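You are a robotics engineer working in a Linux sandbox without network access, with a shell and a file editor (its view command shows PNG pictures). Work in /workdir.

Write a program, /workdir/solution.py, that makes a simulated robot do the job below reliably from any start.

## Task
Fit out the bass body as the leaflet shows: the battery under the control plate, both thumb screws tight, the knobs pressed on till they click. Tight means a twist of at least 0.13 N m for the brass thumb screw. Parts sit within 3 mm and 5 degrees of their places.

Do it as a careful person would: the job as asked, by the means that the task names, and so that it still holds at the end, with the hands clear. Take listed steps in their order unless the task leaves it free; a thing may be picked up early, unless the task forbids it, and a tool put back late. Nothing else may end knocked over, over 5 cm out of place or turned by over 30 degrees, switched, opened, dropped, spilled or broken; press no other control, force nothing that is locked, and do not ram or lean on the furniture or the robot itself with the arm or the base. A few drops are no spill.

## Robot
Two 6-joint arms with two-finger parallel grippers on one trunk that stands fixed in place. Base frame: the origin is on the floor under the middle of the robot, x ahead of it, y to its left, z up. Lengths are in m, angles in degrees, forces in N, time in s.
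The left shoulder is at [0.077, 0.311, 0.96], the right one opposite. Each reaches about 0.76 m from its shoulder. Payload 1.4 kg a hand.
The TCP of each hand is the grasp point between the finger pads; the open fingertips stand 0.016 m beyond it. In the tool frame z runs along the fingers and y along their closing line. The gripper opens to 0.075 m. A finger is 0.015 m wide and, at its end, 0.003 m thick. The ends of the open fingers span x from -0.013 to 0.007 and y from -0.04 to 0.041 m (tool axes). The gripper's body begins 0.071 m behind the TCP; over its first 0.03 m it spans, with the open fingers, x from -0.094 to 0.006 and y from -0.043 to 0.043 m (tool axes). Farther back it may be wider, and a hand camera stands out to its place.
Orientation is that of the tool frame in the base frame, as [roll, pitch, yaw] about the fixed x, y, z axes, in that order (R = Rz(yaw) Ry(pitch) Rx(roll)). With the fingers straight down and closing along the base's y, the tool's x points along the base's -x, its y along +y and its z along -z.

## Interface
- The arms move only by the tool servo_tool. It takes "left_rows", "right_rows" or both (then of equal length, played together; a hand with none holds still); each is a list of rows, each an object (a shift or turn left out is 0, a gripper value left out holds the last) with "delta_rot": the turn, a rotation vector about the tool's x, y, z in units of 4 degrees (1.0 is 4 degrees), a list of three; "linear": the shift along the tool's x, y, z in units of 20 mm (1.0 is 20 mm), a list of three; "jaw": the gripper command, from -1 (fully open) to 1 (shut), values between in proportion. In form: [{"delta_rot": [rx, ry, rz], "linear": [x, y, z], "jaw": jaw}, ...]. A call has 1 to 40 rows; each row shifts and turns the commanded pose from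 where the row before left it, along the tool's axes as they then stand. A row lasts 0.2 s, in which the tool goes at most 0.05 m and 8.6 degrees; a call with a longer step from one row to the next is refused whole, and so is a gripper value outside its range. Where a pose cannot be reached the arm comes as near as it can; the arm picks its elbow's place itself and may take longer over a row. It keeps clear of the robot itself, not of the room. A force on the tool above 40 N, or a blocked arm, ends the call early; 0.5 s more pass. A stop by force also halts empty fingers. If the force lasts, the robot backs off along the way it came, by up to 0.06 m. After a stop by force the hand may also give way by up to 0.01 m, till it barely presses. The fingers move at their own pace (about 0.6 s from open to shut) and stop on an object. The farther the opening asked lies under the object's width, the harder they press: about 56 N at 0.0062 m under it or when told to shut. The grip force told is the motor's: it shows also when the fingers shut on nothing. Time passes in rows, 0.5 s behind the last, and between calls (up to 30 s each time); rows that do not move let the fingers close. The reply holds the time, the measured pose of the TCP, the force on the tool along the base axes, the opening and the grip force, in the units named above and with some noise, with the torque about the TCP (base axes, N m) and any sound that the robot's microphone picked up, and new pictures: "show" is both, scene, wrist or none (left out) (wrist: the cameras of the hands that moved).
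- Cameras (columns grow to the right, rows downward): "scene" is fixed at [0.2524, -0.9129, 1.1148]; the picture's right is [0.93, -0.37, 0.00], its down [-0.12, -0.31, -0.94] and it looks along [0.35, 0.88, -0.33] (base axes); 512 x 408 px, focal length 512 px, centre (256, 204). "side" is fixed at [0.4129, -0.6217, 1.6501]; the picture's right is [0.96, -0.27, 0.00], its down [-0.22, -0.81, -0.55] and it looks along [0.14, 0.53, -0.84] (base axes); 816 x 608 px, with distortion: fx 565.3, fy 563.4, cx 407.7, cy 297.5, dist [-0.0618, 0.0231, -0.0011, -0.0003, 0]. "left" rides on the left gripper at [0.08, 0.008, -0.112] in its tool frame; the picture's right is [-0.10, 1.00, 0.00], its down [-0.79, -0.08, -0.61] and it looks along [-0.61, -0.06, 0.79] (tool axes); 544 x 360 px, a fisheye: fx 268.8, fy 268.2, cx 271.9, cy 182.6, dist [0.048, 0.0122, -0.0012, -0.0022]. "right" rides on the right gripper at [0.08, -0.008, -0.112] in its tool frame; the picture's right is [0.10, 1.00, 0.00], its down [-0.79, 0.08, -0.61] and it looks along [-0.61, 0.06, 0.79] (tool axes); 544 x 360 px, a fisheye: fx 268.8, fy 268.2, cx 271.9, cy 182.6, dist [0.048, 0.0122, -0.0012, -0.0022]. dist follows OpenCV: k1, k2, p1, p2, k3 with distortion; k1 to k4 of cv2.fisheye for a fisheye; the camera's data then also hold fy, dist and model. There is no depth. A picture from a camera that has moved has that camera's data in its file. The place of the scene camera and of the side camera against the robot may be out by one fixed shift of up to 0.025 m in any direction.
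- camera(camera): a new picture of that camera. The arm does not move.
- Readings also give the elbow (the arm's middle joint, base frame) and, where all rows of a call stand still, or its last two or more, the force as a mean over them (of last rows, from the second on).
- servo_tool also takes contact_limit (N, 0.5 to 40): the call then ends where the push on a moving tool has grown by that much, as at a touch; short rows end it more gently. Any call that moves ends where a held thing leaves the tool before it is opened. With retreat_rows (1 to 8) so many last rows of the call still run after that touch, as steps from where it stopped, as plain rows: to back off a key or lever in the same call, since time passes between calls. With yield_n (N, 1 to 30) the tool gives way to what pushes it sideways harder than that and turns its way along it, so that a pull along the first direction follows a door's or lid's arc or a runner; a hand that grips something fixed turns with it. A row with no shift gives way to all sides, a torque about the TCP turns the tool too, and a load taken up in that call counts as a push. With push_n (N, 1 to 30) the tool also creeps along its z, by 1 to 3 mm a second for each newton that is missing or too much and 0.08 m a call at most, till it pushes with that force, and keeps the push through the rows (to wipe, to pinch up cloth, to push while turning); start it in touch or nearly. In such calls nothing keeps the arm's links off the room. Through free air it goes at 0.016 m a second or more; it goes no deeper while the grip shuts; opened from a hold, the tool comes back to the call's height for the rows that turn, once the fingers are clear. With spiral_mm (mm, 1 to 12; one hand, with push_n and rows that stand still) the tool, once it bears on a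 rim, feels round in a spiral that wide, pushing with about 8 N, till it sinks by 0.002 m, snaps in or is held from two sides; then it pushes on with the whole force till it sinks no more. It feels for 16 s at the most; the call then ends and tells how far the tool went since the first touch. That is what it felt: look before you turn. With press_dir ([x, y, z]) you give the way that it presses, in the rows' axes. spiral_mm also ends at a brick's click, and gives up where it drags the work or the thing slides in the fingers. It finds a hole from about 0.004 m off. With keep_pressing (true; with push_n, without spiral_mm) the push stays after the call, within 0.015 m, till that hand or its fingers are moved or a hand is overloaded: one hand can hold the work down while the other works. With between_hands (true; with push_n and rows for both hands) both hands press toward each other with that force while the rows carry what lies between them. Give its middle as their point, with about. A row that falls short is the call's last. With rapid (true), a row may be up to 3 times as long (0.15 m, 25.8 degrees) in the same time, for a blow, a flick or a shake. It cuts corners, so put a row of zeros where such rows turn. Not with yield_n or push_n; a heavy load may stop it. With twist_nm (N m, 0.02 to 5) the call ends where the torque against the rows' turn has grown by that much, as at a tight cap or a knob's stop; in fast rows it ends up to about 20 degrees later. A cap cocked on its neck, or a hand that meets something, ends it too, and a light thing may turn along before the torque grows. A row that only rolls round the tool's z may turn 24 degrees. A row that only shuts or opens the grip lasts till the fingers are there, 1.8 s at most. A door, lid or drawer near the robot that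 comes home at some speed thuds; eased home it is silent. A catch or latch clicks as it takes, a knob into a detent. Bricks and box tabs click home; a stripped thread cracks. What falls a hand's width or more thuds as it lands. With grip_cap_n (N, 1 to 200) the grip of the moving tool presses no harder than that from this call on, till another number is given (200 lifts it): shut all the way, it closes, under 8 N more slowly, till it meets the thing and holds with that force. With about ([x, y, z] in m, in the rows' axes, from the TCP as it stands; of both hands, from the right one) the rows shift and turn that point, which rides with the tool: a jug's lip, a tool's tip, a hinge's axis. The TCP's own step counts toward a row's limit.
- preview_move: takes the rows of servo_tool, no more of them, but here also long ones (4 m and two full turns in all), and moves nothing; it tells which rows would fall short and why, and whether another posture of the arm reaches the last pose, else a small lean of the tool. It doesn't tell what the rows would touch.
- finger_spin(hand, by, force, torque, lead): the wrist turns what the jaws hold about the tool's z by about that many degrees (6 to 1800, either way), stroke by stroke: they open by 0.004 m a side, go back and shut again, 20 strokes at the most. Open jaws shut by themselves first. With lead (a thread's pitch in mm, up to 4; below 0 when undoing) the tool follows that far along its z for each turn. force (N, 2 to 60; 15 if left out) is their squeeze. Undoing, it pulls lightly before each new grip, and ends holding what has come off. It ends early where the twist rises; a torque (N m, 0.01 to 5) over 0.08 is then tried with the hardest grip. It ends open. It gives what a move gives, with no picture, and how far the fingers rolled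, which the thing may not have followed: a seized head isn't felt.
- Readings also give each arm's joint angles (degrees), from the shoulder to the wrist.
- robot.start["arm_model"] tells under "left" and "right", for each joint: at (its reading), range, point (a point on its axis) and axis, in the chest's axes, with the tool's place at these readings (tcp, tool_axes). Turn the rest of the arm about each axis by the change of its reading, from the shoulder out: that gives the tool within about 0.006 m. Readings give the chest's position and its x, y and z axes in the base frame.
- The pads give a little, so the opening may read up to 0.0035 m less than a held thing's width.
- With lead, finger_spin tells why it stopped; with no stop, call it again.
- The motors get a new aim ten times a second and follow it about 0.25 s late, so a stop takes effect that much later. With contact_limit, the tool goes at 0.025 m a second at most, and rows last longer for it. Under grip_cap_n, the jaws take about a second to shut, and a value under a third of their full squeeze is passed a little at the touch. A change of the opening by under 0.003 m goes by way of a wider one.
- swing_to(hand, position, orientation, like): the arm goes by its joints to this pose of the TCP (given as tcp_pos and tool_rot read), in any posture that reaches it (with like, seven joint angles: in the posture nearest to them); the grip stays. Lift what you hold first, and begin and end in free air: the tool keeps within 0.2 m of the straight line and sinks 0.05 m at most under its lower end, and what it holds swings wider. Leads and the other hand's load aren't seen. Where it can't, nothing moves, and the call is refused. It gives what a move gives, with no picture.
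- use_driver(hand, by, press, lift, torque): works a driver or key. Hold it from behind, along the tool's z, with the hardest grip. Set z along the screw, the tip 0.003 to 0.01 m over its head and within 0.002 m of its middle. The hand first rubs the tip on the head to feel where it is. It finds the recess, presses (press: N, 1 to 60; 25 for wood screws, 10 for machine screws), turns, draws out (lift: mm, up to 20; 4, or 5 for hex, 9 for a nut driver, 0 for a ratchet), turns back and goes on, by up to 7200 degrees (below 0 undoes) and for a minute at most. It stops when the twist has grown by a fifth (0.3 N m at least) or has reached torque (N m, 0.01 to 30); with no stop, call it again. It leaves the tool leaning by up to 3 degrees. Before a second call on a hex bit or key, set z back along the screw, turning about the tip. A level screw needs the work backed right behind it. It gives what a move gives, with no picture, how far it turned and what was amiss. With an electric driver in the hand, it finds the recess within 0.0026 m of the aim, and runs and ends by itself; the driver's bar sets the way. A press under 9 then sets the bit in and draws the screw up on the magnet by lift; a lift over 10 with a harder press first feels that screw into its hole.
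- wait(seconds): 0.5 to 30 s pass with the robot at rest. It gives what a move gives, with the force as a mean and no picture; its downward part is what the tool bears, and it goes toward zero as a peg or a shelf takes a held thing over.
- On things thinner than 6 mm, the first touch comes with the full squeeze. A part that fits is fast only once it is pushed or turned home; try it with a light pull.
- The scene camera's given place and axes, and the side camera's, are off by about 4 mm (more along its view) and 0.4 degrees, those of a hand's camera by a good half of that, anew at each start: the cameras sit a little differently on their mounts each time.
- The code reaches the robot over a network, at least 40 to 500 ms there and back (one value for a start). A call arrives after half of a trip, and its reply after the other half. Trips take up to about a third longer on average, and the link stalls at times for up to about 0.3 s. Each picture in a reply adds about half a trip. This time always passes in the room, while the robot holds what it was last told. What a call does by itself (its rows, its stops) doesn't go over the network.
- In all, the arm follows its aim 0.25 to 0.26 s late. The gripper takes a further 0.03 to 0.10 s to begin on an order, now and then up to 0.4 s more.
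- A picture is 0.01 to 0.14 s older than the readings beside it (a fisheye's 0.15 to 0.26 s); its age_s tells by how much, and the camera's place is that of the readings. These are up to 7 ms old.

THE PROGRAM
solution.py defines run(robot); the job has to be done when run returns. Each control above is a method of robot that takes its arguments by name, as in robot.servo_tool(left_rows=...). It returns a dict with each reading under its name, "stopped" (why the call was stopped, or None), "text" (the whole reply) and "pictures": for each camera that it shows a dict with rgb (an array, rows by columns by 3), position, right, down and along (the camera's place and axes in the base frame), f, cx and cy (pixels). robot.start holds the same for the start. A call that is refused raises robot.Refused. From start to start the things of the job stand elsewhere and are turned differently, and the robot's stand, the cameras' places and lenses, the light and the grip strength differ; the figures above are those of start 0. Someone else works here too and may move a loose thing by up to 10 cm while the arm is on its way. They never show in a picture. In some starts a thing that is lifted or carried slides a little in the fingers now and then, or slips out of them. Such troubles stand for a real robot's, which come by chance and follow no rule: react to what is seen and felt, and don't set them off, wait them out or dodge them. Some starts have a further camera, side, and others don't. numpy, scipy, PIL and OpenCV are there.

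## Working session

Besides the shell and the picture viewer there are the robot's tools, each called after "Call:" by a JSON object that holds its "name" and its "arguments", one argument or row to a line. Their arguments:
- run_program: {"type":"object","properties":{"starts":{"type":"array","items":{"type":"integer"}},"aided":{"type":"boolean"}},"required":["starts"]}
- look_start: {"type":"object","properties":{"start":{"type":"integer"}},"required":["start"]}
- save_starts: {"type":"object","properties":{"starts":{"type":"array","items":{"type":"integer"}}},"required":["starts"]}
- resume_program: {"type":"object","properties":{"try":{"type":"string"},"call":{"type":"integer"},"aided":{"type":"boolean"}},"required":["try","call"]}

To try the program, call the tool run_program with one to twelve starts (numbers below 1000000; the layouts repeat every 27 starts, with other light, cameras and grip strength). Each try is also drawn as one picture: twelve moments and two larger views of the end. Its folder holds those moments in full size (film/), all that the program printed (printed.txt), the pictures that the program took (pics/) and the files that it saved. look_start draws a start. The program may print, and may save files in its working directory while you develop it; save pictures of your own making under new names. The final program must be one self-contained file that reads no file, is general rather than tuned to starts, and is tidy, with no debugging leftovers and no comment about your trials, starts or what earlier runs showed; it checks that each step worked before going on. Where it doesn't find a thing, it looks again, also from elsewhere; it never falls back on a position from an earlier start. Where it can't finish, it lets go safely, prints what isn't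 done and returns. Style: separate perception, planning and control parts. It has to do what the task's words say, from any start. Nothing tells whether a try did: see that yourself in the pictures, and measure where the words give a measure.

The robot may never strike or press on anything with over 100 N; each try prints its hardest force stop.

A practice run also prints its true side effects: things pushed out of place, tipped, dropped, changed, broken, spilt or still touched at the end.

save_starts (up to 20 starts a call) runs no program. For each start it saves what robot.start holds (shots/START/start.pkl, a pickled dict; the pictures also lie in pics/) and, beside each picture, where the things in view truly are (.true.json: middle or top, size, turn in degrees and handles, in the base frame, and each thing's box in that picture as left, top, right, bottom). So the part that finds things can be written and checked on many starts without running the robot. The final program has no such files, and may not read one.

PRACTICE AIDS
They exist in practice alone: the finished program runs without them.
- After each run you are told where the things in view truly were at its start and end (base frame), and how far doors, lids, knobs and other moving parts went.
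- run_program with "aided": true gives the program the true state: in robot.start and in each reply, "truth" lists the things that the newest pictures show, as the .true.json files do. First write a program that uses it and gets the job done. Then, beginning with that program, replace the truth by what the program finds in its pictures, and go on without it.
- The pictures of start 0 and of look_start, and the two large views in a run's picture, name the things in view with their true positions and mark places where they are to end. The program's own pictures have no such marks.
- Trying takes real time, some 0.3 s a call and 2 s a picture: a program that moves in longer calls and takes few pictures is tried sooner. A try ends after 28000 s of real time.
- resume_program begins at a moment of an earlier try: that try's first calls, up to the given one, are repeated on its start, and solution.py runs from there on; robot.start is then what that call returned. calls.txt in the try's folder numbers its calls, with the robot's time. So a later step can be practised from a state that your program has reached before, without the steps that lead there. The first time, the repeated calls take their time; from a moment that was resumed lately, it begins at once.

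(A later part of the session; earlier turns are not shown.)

View /workdir/v/a.png

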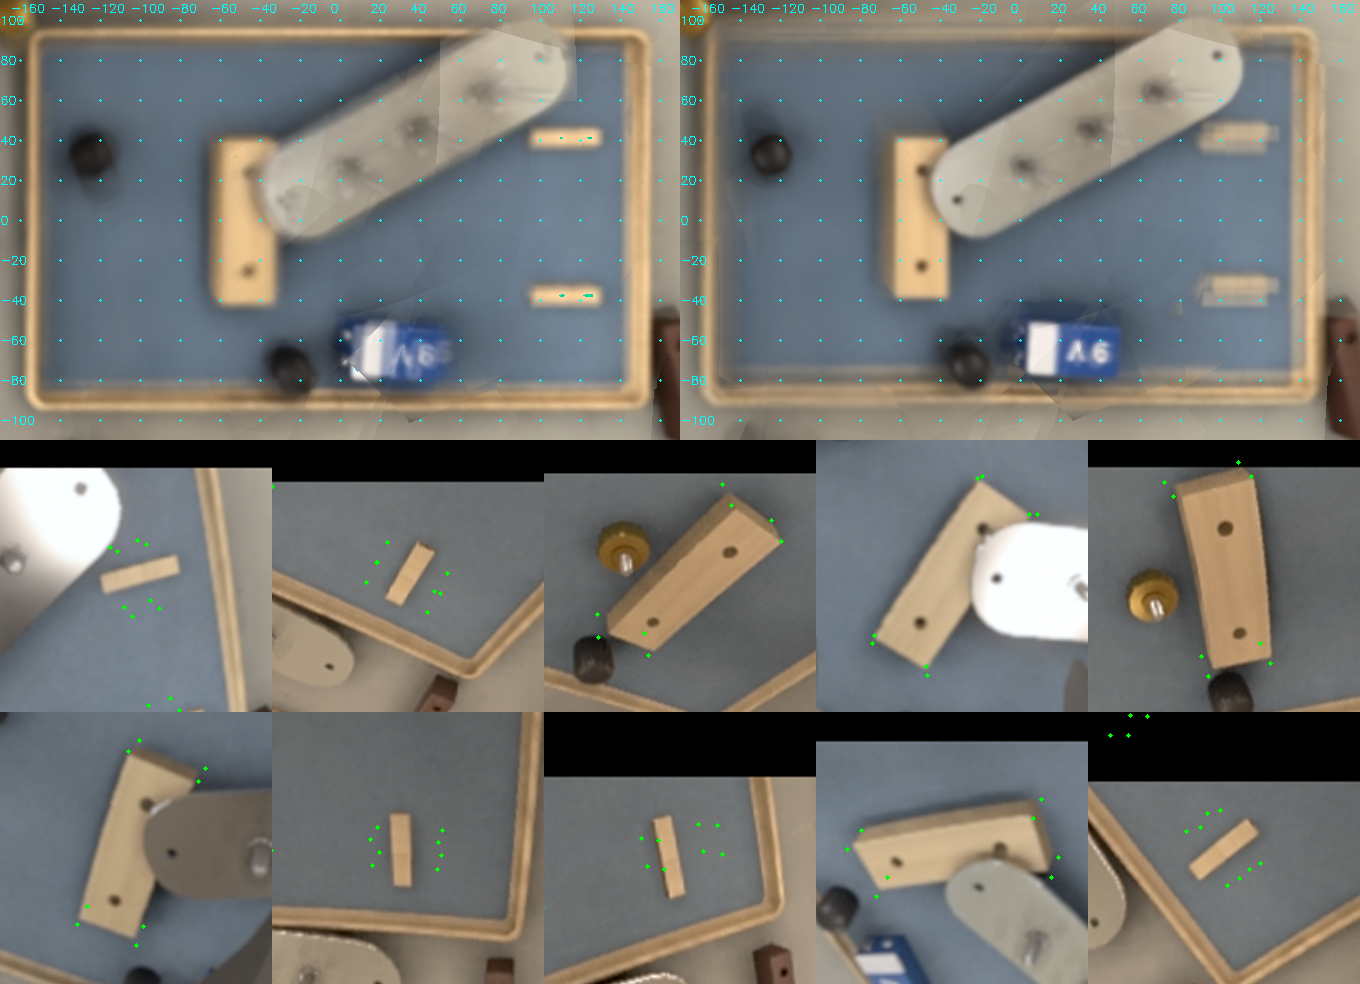

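```bash
cd /workdir && ls -la . src dev && cat build.py && cat src/00_head.py src/10_geometry.py src/15_shapes.py
```

```text
.:
total 80
drwxr-xr-x  9 agent agent  4096 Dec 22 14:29 .
drwxr-xr-x 22 root  root   4096 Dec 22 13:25 ..
-rw-r--r--  1 agent agent   340 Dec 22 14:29 build.py
drwxr-xr-x  2 agent agent  4096 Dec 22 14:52 dev
drwxr-xr-x  2 agent agent  4096 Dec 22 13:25 pics
drwxr-xr-x 17 agent agent  4096 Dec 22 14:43 runs
drwxr-xr-x 42 agent agent  4096 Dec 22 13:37 shots
-rw-r--r--  1 agent agent 32308 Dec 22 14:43 solution.py
drwxr-xr-x  2 agent agent  4096 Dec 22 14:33 src
drwxr-xr-x  3 agent agent  4096 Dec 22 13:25 start0
-rw-r--r--  1 agent agent   286 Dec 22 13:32 tr.py
drwxr-xr-x  2 agent agent  4096 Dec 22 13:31 v

dev:
total 240876
drwxr-xr-x 2 agent agent      4096 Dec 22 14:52 .
drwxr-xr-x 9 agent agent      4096 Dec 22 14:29 ..
-rw-r--r-- 1 agent agent       624 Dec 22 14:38 a1.py
-rw-r--r-- 1 agent agent       799 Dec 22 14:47 a2.py
-rw-r--r-- 1 agent agent     74314 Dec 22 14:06 ba.pkl
-rw-r--r-- 1 agent agent      5851 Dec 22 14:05 ba.py
-rw-r--r-- 1 agent agent       993 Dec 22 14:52 blk.py
-rw-r--r-- 1 agent agent      3295 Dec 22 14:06 cam0.py
-rw-r--r-- 1 agent agent      2033 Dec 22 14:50 col.py
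-rw-r--r-- 1 agent agent       887 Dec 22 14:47 crops.py
-rw-r--r-- 1 agent agent      2585 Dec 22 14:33 e1.py
-rw-r--r-- 1 agent agent      1413 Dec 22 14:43 e2.py
-rw-r--r-- 1 agent agent      1621 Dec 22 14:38 ebase.py
-rw-r--r-- 1 agent agent      2258 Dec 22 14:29 fing.py
-rw-r--r-- 1 agent agent      1310 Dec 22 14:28 fitconst.py
-rw-r--r-- 1 agent agent      2621 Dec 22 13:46 fitkin.py
-rw-r--r-- 1 agent agent      3365 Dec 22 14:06 fk2.py
-rw-r--r-- 1 agent agent      1613 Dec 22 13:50 geo.py
-rw-r--r-- 1 agent agent      5999 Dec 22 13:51 kin0.py
-rw-r--r-- 1 agent agent       776 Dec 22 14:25 lag.py
-rw-r--r-- 1 agent agent      4586 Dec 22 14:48 meas.py
-rw-r--r-- 1 agent agent       694 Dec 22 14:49 mkviews.py
-rw-r--r-- 1 agent agent   8711499 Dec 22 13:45 ref.pkl
-rw-r--r-- 1 agent agent      4402 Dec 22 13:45 sfm.py
-rw-r--r-- 1 agent agent     29292 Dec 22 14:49 sol.py
-rw-r--r-- 1 agent agent     52279 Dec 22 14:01 solve7.pkl
-rw-r--r-- 1 agent agent       763 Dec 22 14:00 solve7.py
-rw-r--r-- 1 agent agent      2174 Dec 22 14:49 tcal.py
-rw-r--r-- 1 agent agent 237662696 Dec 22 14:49 views.pkl

src:
total 48
drwxr-xr-x 2 agent agent  4096 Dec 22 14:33 .
drwxr-xr-x 9 agent agent  4096 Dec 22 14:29 ..
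-rw-r--r-- 1 agent agent   655 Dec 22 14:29 00_head.py
-rw-r--r-- 1 agent agent  2496 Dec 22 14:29 10_geometry.py
-rw-r--r-- 1 agent agent  2972 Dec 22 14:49 15_shapes.py
-rw-r--r-- 1 agent agent  5103 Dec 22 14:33 20_arm_model.py
-rw-r--r-- 1 agent agent  7783 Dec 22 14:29 30_vision.py
-rw-r--r-- 1 agent agent 10283 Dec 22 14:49 35_calibration.py
"""python build.py [dev suffix files...] -> solution.py ; always writes dev/sol.py"""
import glob,sys
s=''.join(open(f).read() for f in sorted(glob.glob('/workdir/src/*.py')))
open('/workdir/dev/sol.py','w').write(s)
if sys.argv[1:]!=['-']:
    open('/workdir/solution.py','w').write(s+''.join('\n\n'+open(f).read() for f in sys.argv[1:]))
"""Fits out the bass body: saddles, pickups, thumb rest, battery, control plate, thumb screws, knobs.

The file has these parts: geometry, the shapes of the things, the arm's model, perception, planning,
control, and the job itself.  Lengths are in metres and angles in degrees, except in twists, which
turn in radians.  A pose is a 4 x 4 matrix.  The arms' readings are too coarse for the
work, so the hand cameras calibrate them against the body and the two trays; "world" is the base frame
after that correction.
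"""
import itertools
from dataclasses import dataclass, field

import cv2
import numpy as np
from scipy.spatial.transform import Rotation


# ======================================================================================================
# Geometry
# ======================================================================================================

MM = 0.001
X, Y, Z = np.eye(3)


def rotation_of(vectors):
    """The matrices of rotation vectors."""
    return Rotation.from_rotvec(np.reshape(vectors, (-1, 3))).as_matrix().reshape(np.shape(vectors) + (3,))


def turn(axis, degrees):
    """The pose that turns about an axis through the origin; several angles give several poses."""
    return make_pose(rotation_of(np.radians(degrees)[..., None] * axis))


def shift(x=0.0, y=0.0, z=0.0):
    return make_pose(np.eye(3), (x, y, z))


def make_pose(rotation, position=0.0):
    pose = np.zeros(np.shape(rotation)[:-2] + (4, 4))
    pose[..., :3, :3], pose[..., :3, 3], pose[..., 3, 3] = rotation, position, 1.0
    return pose


def level_pose(x, y, z, yaw):
    return shift(x, y, z) @ turn(Z, yaw)


def invert(pose):
    back = np.swapaxes(pose[..., :3, :3], -1, -2)
    return make_pose(back, -(back @ pose[..., :3, 3:])[..., 0])


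def apply(pose, points):
    """Points (n, 3) carried by one pose, or by each of several."""
    moved = np.asarray(points, float) @ np.swapaxes(pose[..., :3, :3], -1, -2)
    return moved + (pose[:3, 3] if pose.ndim == 2 else pose[..., None, :3, 3])


def nudge(pose, twist):
    """The pose shifted by twist[:3] and turned about its own origin by twist[3:], in the outer axes."""
    return make_pose(rotation_of(twist[..., 3:]) @ pose[:3, :3], pose[:3, 3] + twist[..., :3])


def twist_between(first, second):
    """The twist with which nudge takes the first pose to the second."""
    rotation = Rotation.from_matrix(second[:3, :3] @ first[:3, :3].T).as_rotvec()
    return np.r_[second[:3, 3] - first[:3, 3], rotation]


def gap_between(first, second):
    """How far apart two poses are: (distance, degrees)."""
    twist = twist_between(first, second)
    return norm(twist[:3]), np.degrees(norm(twist[3:]))


def norm(vectors):
    return np.linalg.norm(vectors, axis=-1)


def dot(first, second):
    return np.sum(first * second, -1)


def unit(vectors):
    return vectors / (norm(vectors)[..., None] + 1e-12)


def yaw_of(pose):
    return np.degrees(np.arctan2(pose[1, 0], pose[0, 0]))


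def tilt_of(pose):
    return np.degrees(np.arccos(np.clip(pose[..., 2, 2], -1.0, 1.0)))


def wrap(degrees, period=360.0):
    return (degrees + period / 2) % period - period / 2



# ======================================================================================================
# The shapes of the things (the figures given to the makers of shapes are in millimetres)
# ======================================================================================================

TABLE, BODY_TOP = 0.720, 0.763


def oblong(length, width, z=0.0, x=0.0, y=0.0, radius=0.0):
    """A level rectangle with rounded corners, counterclockwise."""
    arc = np.radians(np.linspace(0, 90, 2 + int(min(radius, 6)))) if radius else np.zeros(1)
    return MM * np.array([(x + sx * (length / 2 - radius) + radius * np.cos(angle),
                           y + sy * (width / 2 - radius) + radius * np.sin(angle), z)
                          for corner, (sx, sy) in enumerate(((1, 1), (-1, 1), (-1, -1), (1, -1)))
                          for angle in arc + corner * np.pi / 2])


def circle(diameter, z=0.0, x=0.0, y=0.0):
    angles = np.radians(np.arange(0, 360, 15 if diameter > 8 else 30))
    return MM * (np.c_[np.cos(angles), np.sin(angles), 0 * angles] * diameter / 2 + (x, y, z))


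def block(length, width, low, high, x=0.0, y=0.0, radius=0.0):
    return np.vstack([oblong(length, width, z, x, y, radius) for z in (low, high)])


def cylinder(diameter, low, high, x=0.0, y=0.0):
    return np.vstack([circle(diameter, z, x, y) for z in (low, high)])


# The body's frame: on its top face in the middle of the long pocket, with x toward the neck.
BODY_OUTLINE = MM * np.array([(x, y, 0) for x, y in (
    (-133, 0), (-127, -89), (-104, -144), (-59, -161), (-10, -144), (40, -112), (84, -101), (139, -111), (193, -122),
    (238, -111), (241, -96), (188, -79), (170, -51), (188, -33), (224, -40), (238, 25), (255, 54), (337, 71),
    (364, 94), (337, 116), (267, 129), (198, 119), (129, 102), (89, 111), (30, 139), (-35, 150), (-84, 142),
    (-124, 104))])
CAVITY_X, CAVITY_Y, SCREW_SPAN, SHAFT_PITCH = -23.0, -83.85, 73.6, 37.7
POCKETS = [oblong(20.9, 94.65), oblong(28.85, 55.75, 0, 91.7, 21), oblong(28.85, 55.75, 0, 124.25, -20.95)]
CAVITY = oblong(114.85, 39.1, 0, CAVITY_X, CAVITY_Y)
NECK_POCKET = oblong(52, 62, 0, 198, -0.5)
BRIDGE = oblong(60, 91, 0, -75.7, 0)

# A finger in the tool's frame, with y counted from its pad: the outer edge on the camera's side, the pad's
# far edge and the tip, as the hand's camera sees them.
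FINGER_LINES = [MM * np.array(line) for line in (
    [(7.5, 2.6, 10.3), (7.5, 6.5, -12.7), (7.5, 9.6, -20.7), (7.5, 22.2, -50.7), (7.5, 22.5, -62.7)],
    [(-10, 0, 9.4), (-22, 0, -6.7), (-36, 0, -28.9)],
    [(7.5, 0.5, 12.7), (7.5, 1.9, 12.7)])]
FINGER = MM * np.array([(7.5, 0, 13), (7.5, 2.5, 13), (5, 0, 16), (5, 2.5, 16), (-7, 0, 16), (-7, 2.5, 16),
                        (7.5, 22.5, -51), (7.5, 22.5, -71), (7.5, 0, -71), (-65, 0, -71), (-65, 22.5, -71)])
FINGER_RAIL = block(68, 86, -85, -66, x=-26)


def both_fingers(points, gap):
    return [(points + gap / 2 * Y) * (1, side, 1) for side in (1, -1)]
```

```bash
cd /workdir && cat src/20_arm_model.py src/30_vision.py
```

```text
# ======================================================================================================
# The arm's model
# ======================================================================================================

HANDS = ("left", "right")
FULL_GAP = 0.075
FINGERS_DOWN = make_pose(np.diag([-1.0, 1.0, -1.0]))


class ArmModel:
    """One arm's kinematics, with the errors that lie between its readings and the true place of its hand."""

    AXES = np.array([Z, Y, Y, Y, X, Z])
    LINKS = np.array([(20.03, 0, 0), (0, 0, 263.98), (0, 0, 252.2), (0, 0, 74.07), (0, 0, 0), (44, 0, 166.24)]) * MM
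    LIMITS = np.array([(-148, 148), (-88, 118), (6, 161), (-74, 101.7), (-88, 88), (-118, 118)])
    MASSES = np.array([0.0, 1.4, 1.0, 0.45, 0.4, 0.7])
    MASS_CENTRES = np.array([(0, 0, 0), (0, 0, 132), (0, 0, 126), (0, 0, 37), (0, 0, 35), (9, 0, 76)]) * MM

    # The errors, six to a row: the twists of the arm's foot and of the hand on the wrist; then for each
    # joint its offset, its give per N m, its play under gravity, and slack that changes as it moves.
    FOOT, HAND, OFFSET, GIVE, PLAY, SLACK = range(6)
    ERROR_MEAN = np.array([(0, 0, 0, 0, -0.014, 0), (0, 0, 0, 0, 0, 0), (0, 0.9, 0, 1.5, 0, 0),
                           (0, 0, 0, 0.3, 0.4, 0), (0, 0, 0, 0.12, 0.06, 0), (0, 0, 0, 0, 0, 0)])
    ERROR_SPREAD = np.array([(0.008, 0.005, 0.005, 0.009, 0.012, 0), (0.001, 0.001, 0.001, 0.004, 0.004, 0.004),
                             (0.6, 0.8, 0.8, 2.5, 2, 2), (0, 0.08, 0.1, 0.2, 0.2, 0.2),
                             (0, 0, 0, 0.08, 0.08, 0.08), (0.12, 0.04, 0.04, 0.06, 0.06, 0.08)])

    def __init__(self, hand):
        self.foot = shift(0.06, 0.3 if hand == "left" else -0.3, 0.96)
        self.errors = self.ERROR_MEAN.copy()

    def frames(self, joints):
        """From the foot: the pose of each link at its joint, and last that of the tool."""
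        pose, frames = np.eye(4), []
        for number, (axis, link) in enumerate(zip(self.AXES, self.LINKS)):
            frames.append(pose @ turn(axis, joints[..., number]))
            pose = frames[-1] @ shift(*link)
        return np.stack(frames + [pose], -3)

    def solve(self, tool):
        """The joint angles for a tool pose from the foot; the elbow's is below 0 where it is out of reach."""
        x, y, z, position = np.moveaxis(tool[..., :3, :], -1, 0)
        wrist = position - self.LINKS[5, 0] * x - self.LINKS[5, 2] * z
        outward = unit(wrist * (1, 1, 0))
        across = np.cross(Z, outward)
        pitch = np.pi - np.arctan2(dot(z, outward), -z[..., 2])
        upper, fore, hand = self.LINKS[1:4, 2]
        out = dot(wrist, outward) - self.LINKS[0, 0] - hand * np.sin(pitch)
        up = wrist[..., 2] - hand * np.cos(pitch)
        cosine = (out ** 2 + up ** 2 - upper ** 2 - fore ** 2) / (2 * upper * fore)
        elbow = np.arccos(np.clip(cosine, -1, 1))
        shoulder = np.arctan2(out, up) - np.arctan2(fore * np.sin(elbow), upper + fore * np.cos(elbow))
        return np.degrees(np.stack([
            np.arctan2(wrist[..., 1], wrist[..., 0]), shoulder, elbow - np.maximum(cosine - 1, 0),
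            pitch - shoulder - elbow, -np.arcsin(np.clip(dot(z, across), -1, 1)),
            np.arctan2(dot(x, across), dot(y, across))], -1))

    def margin(self, joints):
        """How many degrees the joint nearest to its end has left."""
        return np.minimum(joints - self.LIMITS[:, 0], self.LIMITS[:, 1] - joints).min(-1)

    def gravity_torques(self, joints):
        links = self.frames(joints)[..., :6, :3, :]
        axes, origins = (links[..., :3] @ self.AXES[..., None])[..., 0], links[..., 3]
        centres = origins + (links[..., :3] @ self.MASS_CENTRES[..., None])[..., 0]
        beyond = np.triu(np.ones((6, 6))) * self.MASSES
        return dot(axes, np.cross(beyond @ centres - beyond.sum(1)[:, None] * origins, -9.8 * Z))

    def joint_errors(self, joints, errors):
        offset, give, play, slack = np.moveaxis(errors[..., self.OFFSET:, :], -2, 0)
        load = self.gravity_torques(joints)
        return offset + give * load + play * np.tanh(load / 0.05) + slack

    def read_pose(self, joints):
        """The tool's pose as the robot reckons it."""
        return self.foot @ self.frames(joints)[..., 6, :, :]

    def read_joints(self, read_pose):
        return self.solve(invert(self.foot) @ read_pose)

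    def true_pose(self, joints, errors=None):
        """The tool's pose in the world."""
        errors = self.errors if errors is None else errors
        tool = self.frames(joints + self.joint_errors(joints, errors))[..., 6, :, :]
        return nudge(self.foot, errors[..., self.FOOT, :]) @ tool @ nudge(np.eye(4), errors[..., self.HAND, :])

    def joints_for(self, true_pose):
        """The joint readings at which the tool has this pose in the world."""
        foot, hand = nudge(self.foot, self.errors[self.FOOT]), nudge(np.eye(4), self.errors[self.HAND])
        actual = self.solve(invert(foot) @ true_pose @ invert(hand))
        return actual - self.joint_errors(actual - self.errors[self.OFFSET], self.errors)


# ======================================================================================================
# Perception: pictures and edges
# ======================================================================================================

class View:
    """A hand camera's picture, with the camera's pose."""

    def __init__(self, picture, pose):
        self.rgb = np.asarray(picture["rgb"], np.float32)
        self.focal, self.centre = np.array([picture["f"], picture["fy"]]), np.array([picture["cx"], picture["cy"]])
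        self.lens = np.r_[np.asarray(picture["dist"])[::-1], 1.0]
        self.pose = pose
        self.clear = np.pad(np.ones(np.subtract(self.rgb.shape[:2], 4), np.uint8), 2)

    @property
    def eye(self):
        return self.pose[:3, 3]

    def project(self, points):
        local = (points - self.eye) @ self.pose[:3, :3]
        angle = np.minimum(np.arctan2(norm(local[..., :2]), local[..., 2]), 1.5)
        return unit(local[..., :2]) * (angle * np.polyval(self.lens, angle ** 2))[..., None] * self.focal + self.centre

    def rays(self, pixels):
        flat, angles = (pixels - self.centre) / self.focal, np.linspace(0, 1.5, 300)
        angle = np.interp(norm(flat), angles * np.polyval(self.lens, angles ** 2), angles)[..., None]
        return np.concatenate([unit(flat) * np.sin(angle), np.cos(angle)], -1) @ self.pose[:3, :3].T

    def on_level(self, pixels, height):
        """Where the rays of these pixels come down to a height."""
        rays = self.rays(pixels)
        return self.eye + rays * (height - self.eye[2]) / np.minimum(rays[..., 2:], -0.01)

    def paint(self, loops, grow=0):
        """A mask of what lies inside these closed lines, grown by some pixels."""
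        mask = np.zeros_like(self.clear)
        for loop in loops:
            cv2.fillPoly(mask, [np.int32(self.project(subdivide(loop, 4)) * 8)], 1, shift=3)
        return cv2.dilate(mask, disc(grow))

    def edges(self, contour, reach, clear):
        """Looks across a contour.  For each of its points that is in the clear: the strength of the edge at
        every half pixel within reach, and how many pixels it goes across for a metre along each axis."""
        points, tangents = contour[:, :3], contour[:, 3:6]
        pixels = self.project(points)
        along = unit(self.project(points + 1e-4 * tangents) - pixels)
        across = along[:, ::-1] * (-1, 1)
        line = pixels[:, None] + across[:, None] * np.arange(-reach - 0.75, reach + 1, 0.5)[:, None]
        colour = np.mean([sample(self.rgb, line + side * along[:, None], cv2.INTER_CUBIC) for side in (-1, 0, 1)], 0)
        slope = colour[:, 3:] - colour[:, :-3]
        strength = np.where(contour[:, 6:] > 0, slope[..., 0] - slope[..., 2], norm(slope) * 0.7)
        strength /= colour.max((1, 2))[:, None] + 25
        in_clear = sample(clear, line, cv2.INTER_NEAREST)
        strength *= in_clear[:, 3:] & in_clear[:, :-3]
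        seen = in_clear[:, line.shape[1] // 2] > 0
        rates = dot(self.project(points[:, None] + 1e-5 * np.eye(3)) - pixels[:, None], across[:, None]) / 1e-5
        return seen, np.maximum(strength[seen], 0), rates[seen]


def sample(image, pixels, interpolation=cv2.INTER_LINEAR):
    return cv2.remap(image, np.float32(pixels), None, interpolation)


def disc(radius):
    return cv2.getStructuringElement(cv2.MORPH_ELLIPSE, (2 * radius + 1, 2 * radius + 1))


def subdivide(loop, parts):
    steps = (np.roll(loop, -1, 0) - loop)[:, None] * np.arange(parts)[:, None] / parts
    return (loop[:, None] + steps).reshape(-1, 3)


def silhouette(corners, eye):
    """The closed line that bounds a convex piece for this eye, counterclockwise."""
    ahead = unit(corners.mean(0) - eye)
    right = unit(np.cross(ahead, (0.31, 0.57, 0.1)))
    flat = (corners - eye) @ np.c_[right, np.cross(right, ahead)] / np.maximum((corners - eye) @ ahead, MM)[:, None]
    return corners[cv2.convexHull(np.float32(flat), returnPoints=False)[:, 0]]


def trace(loop, spacing, least=8):
    """A contour along a closed line.  Its rows hold a point, the tangent, and 1 if the outside is the warmer."""
    sides = np.roll(loop, -1, 0) - loop
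    ends = np.cumsum(norm(sides))
    count = max(least, int(ends[-1] / spacing))
    stations = (np.arange(count) + 0.5) * ends[-1] / count
    side = np.searchsorted(ends, stations)
    tangents = unit(sides[side])
    return np.c_[loop[side] + sides[side] + tangents * (stations - ends[side])[:, None], tangents, np.zeros(count)]


def carry_contour(pose, contour):
    return np.c_[apply(pose, contour[:, :3]), contour[:, 3:6] @ pose[:3, :3].T, contour[:, 6]]


def twist_rates(points, rates, origin):
    """How many pixels edge points go across for each component of a twist about the origin."""
    return np.c_[rates, np.cross(points - origin, rates)]


FAINT_EDGE, PLAIN_EDGE = 0.04, 0.12


def edge_peaks(strength):
    """For each half pixel of each profile: the exact offset of the peak there, and its weight (0 if none)."""
    left, middle, right = strength[:, :-2], strength[:, 1:-1], strength[:, 2:]
    is_peak = (middle > left) & (middle >= right) & (middle > FAINT_EDGE) & (left * right > 0)
    fraction = np.clip((left - right) / np.minimum(left - 2 * middle + right, -1e-9) / 2, -1, 1)
    return (np.arange(middle.shape[1]) - middle.shape[1] // 2 + fraction) / 2, is_peak * middle / (middle + PLAIN_EDGE)


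def best_guess(strength, rates, guesses=600, points=6):
    """Tries steps that each put a few points on edges, and returns the one that suits all points best."""
    random = np.random.default_rng(0)
    offsets, weights = edge_peaks(strength)
    odds = (weights ** 2 * np.exp(-offsets ** 2 / (4 * norm(rates)[:, None] ** 2 + 4))).ravel() + 1e-12
    chosen = random.choice(odds.size, (guesses, points), p=odds / odds.sum())
    rows = rates[chosen // offsets.shape[1]]
    columns = rows.transpose(0, 2, 1)
    steps = (columns @ np.linalg.solve(rows @ columns + 0.3 * np.eye(points), offsets.ravel()[chosen, None]))[..., 0]
    steps[0] = 0
    reward = np.pad(cv2.GaussianBlur(strength / (strength + PLAIN_EDGE), (5, 1), 0), ((0, 0), (1, 1)))
    cells = np.clip(np.int32(2 * steps @ rates.T + reward.shape[1] / 2), 0, reward.shape[1] - 1)
    return steps[np.argmax(reward[np.arange(len(rates)), cells].sum(1) - 0.15 * norm(steps) ** 2)]


def align(observe, unknowns):
    """Finds the unknowns, each of mean 0 and spread 1, that lay a model's contour on a picture's edges.

    observe(values, reach) gives the edge profiles and their rates for the unknowns.  Returned are the values,
    a square root of their covariance, and for each point in view whether it lies on an edge."""
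    values = np.zeros(unknowns)
    _, rates = observe(values, 2)
    if len(rates) < 8:
        return values, np.eye(unknowns), np.zeros(len(rates), bool)
    values = best_guess(*observe(values, int(np.clip(3.5 * np.percentile(norm(rates), 80), 4, 30))))
    for reach, scale in ((5, 1.6), (3, 1.0), (3, 0.7), (3, 0.7)):
        strength, rates = observe(values, reach)
        offsets, weights = edge_peaks(strength)
        step, rows = np.zeros(unknowns), np.arange(len(rates))
        for _ in range(4):
            misses = offsets - (rates @ step)[:, None]
            best = np.argmax(weights / (1 + (misses / (3 * scale)) ** 2), 1)
            trust = 2 * weights[rows, best] / (1 + (misses[rows, best] / scale) ** 2) ** 2
            information = rates.T @ (rates * trust[:, None]) + np.eye(unknowns)
            step = np.linalg.solve(information, rates.T @ (trust * offsets[rows, best]) - values)
        values = values + step
    on_edge = (weights[rows, best] > 0) & (np.abs(misses[rows, best]) < 0.8)
    return values, np.linalg.cholesky(np.linalg.inv(information)), on_edge
```

```bash
cd /workdir && cat src/35_calibration.py; cat dev/ebase.py; cat dev/tcal.py
```

```text
# ======================================================================================================
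# Perception: the body, the trays, and the calibration of the arms against them
# ======================================================================================================

class Grid:
    """Square cells over the work area; rows go along y and columns along x."""

    def __init__(self, cell, low=(0.0, -0.8), high=(1.0, 0.8)):
        self.cell, self.low = cell, np.array(low)
        self.xy = np.stack(np.meshgrid(*(np.arange(a, b, cell) for a, b in zip(low, high))), -1)
        self.shape = self.xy.shape[:2]

    def at_height(self, height):
        return np.dstack([self.xy, np.broadcast_to(height, self.shape)])

    def fill(self, image, loop, value):
        return cv2.fillPoly(image, [np.int32((loop[:, :2] - self.low) / self.cell * 8)], value, shift=3)

    def mask(self, loops):
        image = np.zeros(self.shape, np.uint8)
        for loop in loops:
            self.fill(image, loop, 1)
        return image

    def look_up(self, image, points):
        cells = np.int32((points[..., :2] - self.low) / self.cell + 0.5)
        return image[np.clip(cells[..., 1], 0, self.shape[0] - 1), np.clip(cells[..., 0], 0, self.shape[1] - 1)]


def warmth(rgb):
    return (rgb[..., 0] - rgb[..., 2]) / (rgb[..., 0] + rgb[..., 2] + 15)


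def trace_sides(rectangle, spacing, inset):
    """A contour along a rectangle's sides, short of its corners, with the warmer colour outside."""
    contour = trace(rectangle, spacing) + np.eye(7)[6]
    return contour[norm(contour[:, None, :3] - rectangle).min(1) > inset]


class Fixture:
    """A large thing that stays where it is.  Its place is x, y and yaw."""

    height, place, found = TABLE, np.zeros(3), False
    PATTERN_GRID = Grid(0.004, (-0.26, -0.26), (0.261, 0.261))
    SEARCH_GRID = Grid(0.004, (-0.1, -0.8), (1.15, 0.8))

    @property
    def pose(self):
        return level_pose(*self.place[:2], self.height, self.place[2])

    def search(self, view):
        """The place at which the fixture's pattern best matches the picture, seen as from above."""
        pixels = view.project(self.SEARCH_GRID.at_height(self.height))
        feature = self.feature(sample(view.rgb, pixels)) * sample(view.clear, pixels, cv2.INTER_NEAREST)
        matches = []
        for yaw in self.yaws:
            pattern = cv2.GaussianBlur(np.float32(self.pattern(turn(Z, yaw))), (0, 0), 1)
            _, score, _, corner = cv2.minMaxLoc(cv2.matchTemplate(np.float32(feature), pattern, cv2.TM_CCORR))
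            matches.append((score, *(self.SEARCH_GRID.xy[corner[::-1]] - self.PATTERN_GRID.low), yaw))
        return max(matches)[1:]


class Body(Fixture):
    height, yaws = BODY_TOP, range(-180, 180, 4)
    RIMS = np.vstack([trace_sides(rim, 0.004, 0.003) for rim in POCKETS + [CAVITY]])

    def contour(self, eye):
        return self.RIMS

    def feature(self, rgb):
        return np.clip((warmth(rgb) - 0.35) * 8, -1, 1)

    def pattern(self, pose):
        whole = self.PATTERN_GRID.mask([apply(pose, BODY_OUTLINE)])
        holes = self.PATTERN_GRID.mask([apply(pose, rim) for rim in POCKETS + [CAVITY, BRIDGE]])
        return cv2.erode(whole, disc(6)) - 3.0 * holes - 0.7 * (cv2.dilate(whole, disc(6)) - whole)


class Tray(Fixture):
    yaws = range(-90, 90, 3)
    FELT, RIM = 0.005, 0.011

    def __init__(self, length, width):
        self.inside, self.outside = oblong(length - 7, width - 7), oblong(length + 7, width + 7)
        self.middle = trace_sides(oblong(length, width), 0.009, 0.012)

    def contour(self, eye):
        """The inner and outer edge of the moulded rim; which line of it shows depends on the side it is seen from."""
        points, tangents = self.middle[:, :3], self.middle[:, 3:6]
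        outward = np.cross(tangents, Z)
        slope = (dot(eye - points, outward) / eye[2])[:, None]
        grazed = unit(outward - slope * Z)
        inner = np.where(slope > 0, 10.2 * Z - 1.14 * grazed, 5.4 * Z - 2.65 * grazed) - 1.96 * outward
        outer = np.where(slope > 0, 7.8 * Z + 1.19 * grazed, 10.2 * Z + 1.14 * grazed) + 1.96 * outward
        return np.c_[np.r_[points + MM * inner, points + MM * outer], np.r_[tangents, -tangents], np.ones(2 * len(points))]

    def feature(self, rgb):
        ridge = cv2.morphologyEx(rgb[..., 0] - rgb[..., 2], cv2.MORPH_TOPHAT, disc(3))
        return np.clip(ridge / (rgb[..., 0] + 25) * 8, 0, 1)

    def pattern(self, pose):
        rim = self.PATTERN_GRID.mask([apply(pose, self.outside)]) - self.PATTERN_GRID.mask([apply(pose, self.inside)])
        return rim - cv2.GaussianBlur(np.float32(rim), (0, 0), 3)


class Calibration:
    """A Kalman filter over both arms' errors and the places of the fixtures."""

    def __init__(self, models, fixtures):
        self.models, self.fixtures = models, fixtures
        size = ArmModel.ERROR_MEAN.size
        self.state = np.r_[np.tile(ArmModel.ERROR_MEAN.ravel(), len(models)), np.zeros(3 * len(fixtures))]
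        self.root = np.diag(np.r_[np.tile(ArmModel.ERROR_SPREAD.ravel(), len(models)), np.zeros(3 * len(fixtures))])
        self.span = {hand: slice(size * n, size * (n + 1)) for n, hand in enumerate(models)}
        self.span.update({fixture: slice(2 * size + 3 * n, 2 * size + 3 * n + 3) for n, fixture in enumerate(fixtures)})
        for hand, model in models.items():
            model.errors = self.state[self.span[hand]].reshape(-1, 6)
        for fixture in fixtures:
            fixture.place = self.state[self.span[fixture]]

    def loosen(self, owner, spread):
        noise = np.zeros((len(self.state), np.size(spread)))
        noise[self.span[owner]] = np.diag(np.ravel(spread))
        self.root = np.linalg.qr(np.c_[self.root, noise].T, mode="r").T

    def note_travel(self, hand, degrees):
        """Forgets the slack of the joints that have moved."""
        keep = np.ones_like(ArmModel.ERROR_MEAN)
        keep[ArmModel.SLACK] = 0.9 * np.exp(-np.abs(degrees) / (1, 10, 10, 10, 10, 10))
        self.state[self.span[hand]] *= keep.ravel()
        self.root[self.span[hand]] *= keep.reshape(-1, 1)
        self.loosen(hand, np.sqrt(1 - keep ** 2) * ArmModel.ERROR_SPREAD + 0.01 * ArmModel.ERROR_SPREAD)

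    def camera_rates(self, hand, joints, mount):
        """The camera's twist for a unit of each entry of the state."""
        model, rates = self.models[hand], np.zeros((6, len(self.state)))
        pose = model.true_pose(joints) @ mount
        varied = model.true_pose(joints, model.errors + 1e-5 * np.eye(model.errors.size).reshape(-1, 6, 6)) @ mount
        rates[:, self.span[hand]] = np.transpose([twist_between(pose, other) for other in varied]) / 1e-5
        return rates

    def anchor(self, fixture, view, camera_rates):
        """Puts a fixture where the picture shows it: unsure by as much as the camera's pose, and a little more."""
        fixture.place[:] = fixture.search(view)
        ray = fixture.pose[:3, 3] - view.eye
        moves = camera_rates[:3] + np.cross(camera_rates[3:].T, ray).T
        level = moves[:2] - np.outer(ray[:2] / ray[2], moves[2])
        self.root[self.span[fixture]] = np.r_[level, np.degrees(camera_rates[5:])] @ self.root
        self.loosen(fixture, (0.005, 0.005, 2.5))

    def update(self, view, hand, joints, mount, contours, newcomer=None):
        """Corrects the state and the view's pose by one picture.

        contours maps each fixture to what gives its contour and to the mask of where it may be seen.  Returned is,
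        for each, how many of its points were in view and how many of them on an edge.  A newcomer is first searched
        for; if the picture then doesn't bear it out, all stays as it was."""
        before = self.state.copy(), self.root.copy(), view.pose
        camera_rates = self.camera_rates(hand, joints, mount)
        if newcomer:
            self.anchor(newcomer, view, camera_rates)
        start, counts = self.state.copy(), {}

        def settle(values):
            self.state[:] = start + self.root @ values
            view.pose = self.models[hand].true_pose(joints) @ mount

        def observe(values, reach):
            settle(values)
            profiles, all_rates = [], []
            for fixture, (contour_for, clear) in contours.items():
                contour = carry_contour(fixture.pose, contour_for(apply(invert(fixture.pose), view.eye)))
                seen, strength, rates = view.edges(contour, reach, clear)
                rows = -twist_rates(contour[seen, :3], rates, view.eye) @ camera_rates
                own = twist_rates(contour[seen, :3], rates, fixture.pose[:3, 3])
                rows[:, self.span[fixture]] = own[:, (0, 1, 5)] * (1, 1, np.radians(1))
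                counts[fixture] = len(rows)
                profiles.append(strength)
                all_rates.append(rows @ self.root)
            return np.vstack(profiles), np.vstack(all_rates)

        values, root, on_edge = align(observe, len(self.state))
        settle(values)
        self.root = self.root @ root
        shares = np.split(on_edge, np.cumsum(list(counts.values())))
        support = {fixture: (len(share), share.sum()) for fixture, share in zip(counts, shares)}
        if newcomer:
            in_view, agreeing = support[newcomer]
            newcomer.found = agreeing > max(0.65 * in_view, 0.52 * len(newcomer.contour(Z)))
            if not newcomer.found:
                self.state[:], self.root, view.pose = before
        return support


def measure_mount(view, gap):
    """The camera's pose in the tool's frame, from the fingers in a picture whose view has the nominal one."""
    contour = np.array([np.r_[a + share * (b - a), unit(b - a), 0] for line in FINGER_LINES
                        for side in both_fingers(line, gap) for a, b in zip(side, side[1:])
                        for share in (0.1, 0.3, 0.5, 0.7, 0.9)])
    nominal, spread = view.pose, np.array([0.0022, 0.0018, 0.0022, 0.003, 0.003, 0.003])

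    def observe(values, reach):
        view.pose = nudge(nominal, values * spread)
        seen, strength, rates = view.edges(contour, reach, view.clear)
        return strength, -twist_rates(contour[seen, :3], rates, view.eye) * spread

    return nudge(nominal, align(observe, 6)[0] * spread)
import pickle,time
LOG=[]
def rpose(r,h): return make_pose(Rotation.from_euler('xyz',r[h+'_tool_rot'],degrees=True).as_matrix(),r[h+'_tcp_pos'])
class A:
    def __init__(s,robot,h):
        s.r=robot;s.h=h;s.m=ArmModel(h);s.last=robot.start;s.lag=np.array([[-.2,-.35,-.3,-.25,-.25,-.25],[.2,.35,.3,.25,.25,.25]])
        s.sync()
    def sync(s):
        T=rpose(s.last,s.h); s.aim=s.q
        s.last=s.r.swing_to(hand=s.h,position=s.last[s.h+'_tcp_pos'],orientation=s.last[s.h+'_tool_rot'])
    @property
    def q(s): return s.m.read_joints(rpose(s.last,s.h))
    def play(s,path,tag,goal=None,**kw):
        P=s.m.read_pose(np.vstack([s.aim,path])); D=invert(P[:-1])@P[1:]; q0=s.q
        rows=[{'linear':list(d[:3,3]/.02),'delta_rot':list(Rotation.from_matrix(d[:3,:3]).as_rotvec(degrees=True)/4)} for d in D]
        s.last=s.r.servo_tool(**{s.h+'_rows':rows},**kw); s.aim=path[-1].copy()
        if 'out of reach' in s.last['text']: print(tag,s.last['text'][-160:]); s.sync()
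        LOG.append(dict(s.last,real=time.time(),hand=s.h,tag=tag,aim=s.aim,q=s.q,q0=q0,goal=goal,lag=s.lag.copy()))
    def far(s,T):
        q=s.m.read_joints(T); n=30; u=.5-.5*np.cos(np.pi*np.arange(1,n+1)/n)
        s.play(s.aim+np.r_[u,1,1][:,None]*(q-s.aim),'far')
    def fine(s,goal,tag,n=2,still=1,**kw):
        q0=s.q; e=goal-q0; j=np.arange(6); up=(e>0).astype(int); act=np.abs(e)>[.015,.02,.03,.05,.05,.08]
        lag=np.where(act,s.lag[up,j],s.aim-goal)
        u=np.r_[.5-.5*np.cos(np.pi*np.arange(1,n+1)/n),[1]*still]
        s.play(q0+u[:,None]*e+lag,tag,goal,**kw)
        s.lag[up[act],j[act]]+=.8*(s.aim-s.q-lag)[act]
from fing import *; import sys,time
BA={(n,i):T for n,i,h,T,C in pickle.load(open('ba.pkl','rb'))}
def go(run,n,verbose=True):
    L=pickle.load(open(f'../runs/{run}_start{n}/log.pkl','rb')); s=pickle.load(open(f'../shots/{n}/start.pkl','rb'))
    M={h:ArmModel(h) for h in HANDS}; F=[Body(),Tray(265.7,165.1),Tray(306,185.1)]; cal=Calibration(M,F)
    mounts={h:measure_mount(View(s['pictures'][h],invert(rpose(s,h))@cpose(s['pictures'][h])),.075) for h in HANDS}
    out=[];last={h:np.zeros(6) for h in HANDS};known=set()
    for i,l in enumerate(L):
        h=l['hand']; q=M[h].read_joints(rpose(l,h)); cal.note_travel(h,q-last[h]); last[h]=q
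        if l['tag']=='touch':
            T=M[h].true_pose(q); print('touch',h,(T[2,3]-BODY_TOP).round(4),(l['cmd'][2,3]-l[h+'_tcp_pos'][2]).round(4),T[2,:2],l[h+'_wrist_force']); continue
        if not l.get('pictures') or l['tag']=='jaw': continue
        t=time.time(); T=M[h].true_pose(q); v=View(l['pictures'][h],T@mounts[h]); P0=v.pose
        v.clear&=1-v.paint([silhouette(apply(T,p),v.eye) for p in both_fingers(FINGER,l[h+'_finger_gap'])+[FINGER_RAIL]],3)
        con=lambda new:{f:(f.contour,v.clear) for f in F if f.found or f is new}
        sup=None
        for f in F:
            if not f.found and (F[0].found or f is F[0]):
                r=cal.update(v,h,q,mounts[h],con(f),f)
                if verbose: print('  try',F.index(f),r[f],f.found,f.place)
                if f.found: sup=r
        if sup is None and F[0].found: sup=cal.update(v,h,q,mounts[h],con(None))
        tip=lambda P:apply(P,[0,-.03,.14])
        e=(tip(invert(F[0].pose)@v.pose)-tip(BA[n,i]))*1000 if (n,i) in BA else ''
        if verbose: print(i,h[0],'inn',(tip(v.pose)-tip(P0))*1000,' '.join('%d/%d'%x[::-1] for x in (sup or {}).values()),e,round(time.time()-t,2))
        v.q=q;v.h=h;v.i=i;v.truth=l.get('truth');v.tag=l['tag'];v.sup=sum(x[1] for x in (sup or {}).values());v.rel=invert(F[0].pose)@v.pose;out.append(v)
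    for h in HANDS: print(h,M[h].errors[:2].ravel()*1000,M[h].errors[2:5].ravel())
    print([f.place*[1000,1000,1] for f in F])
    return out,cal,F,M,mounts
if __name__=='__main__': go('007',int(sys.argv[1]))
```

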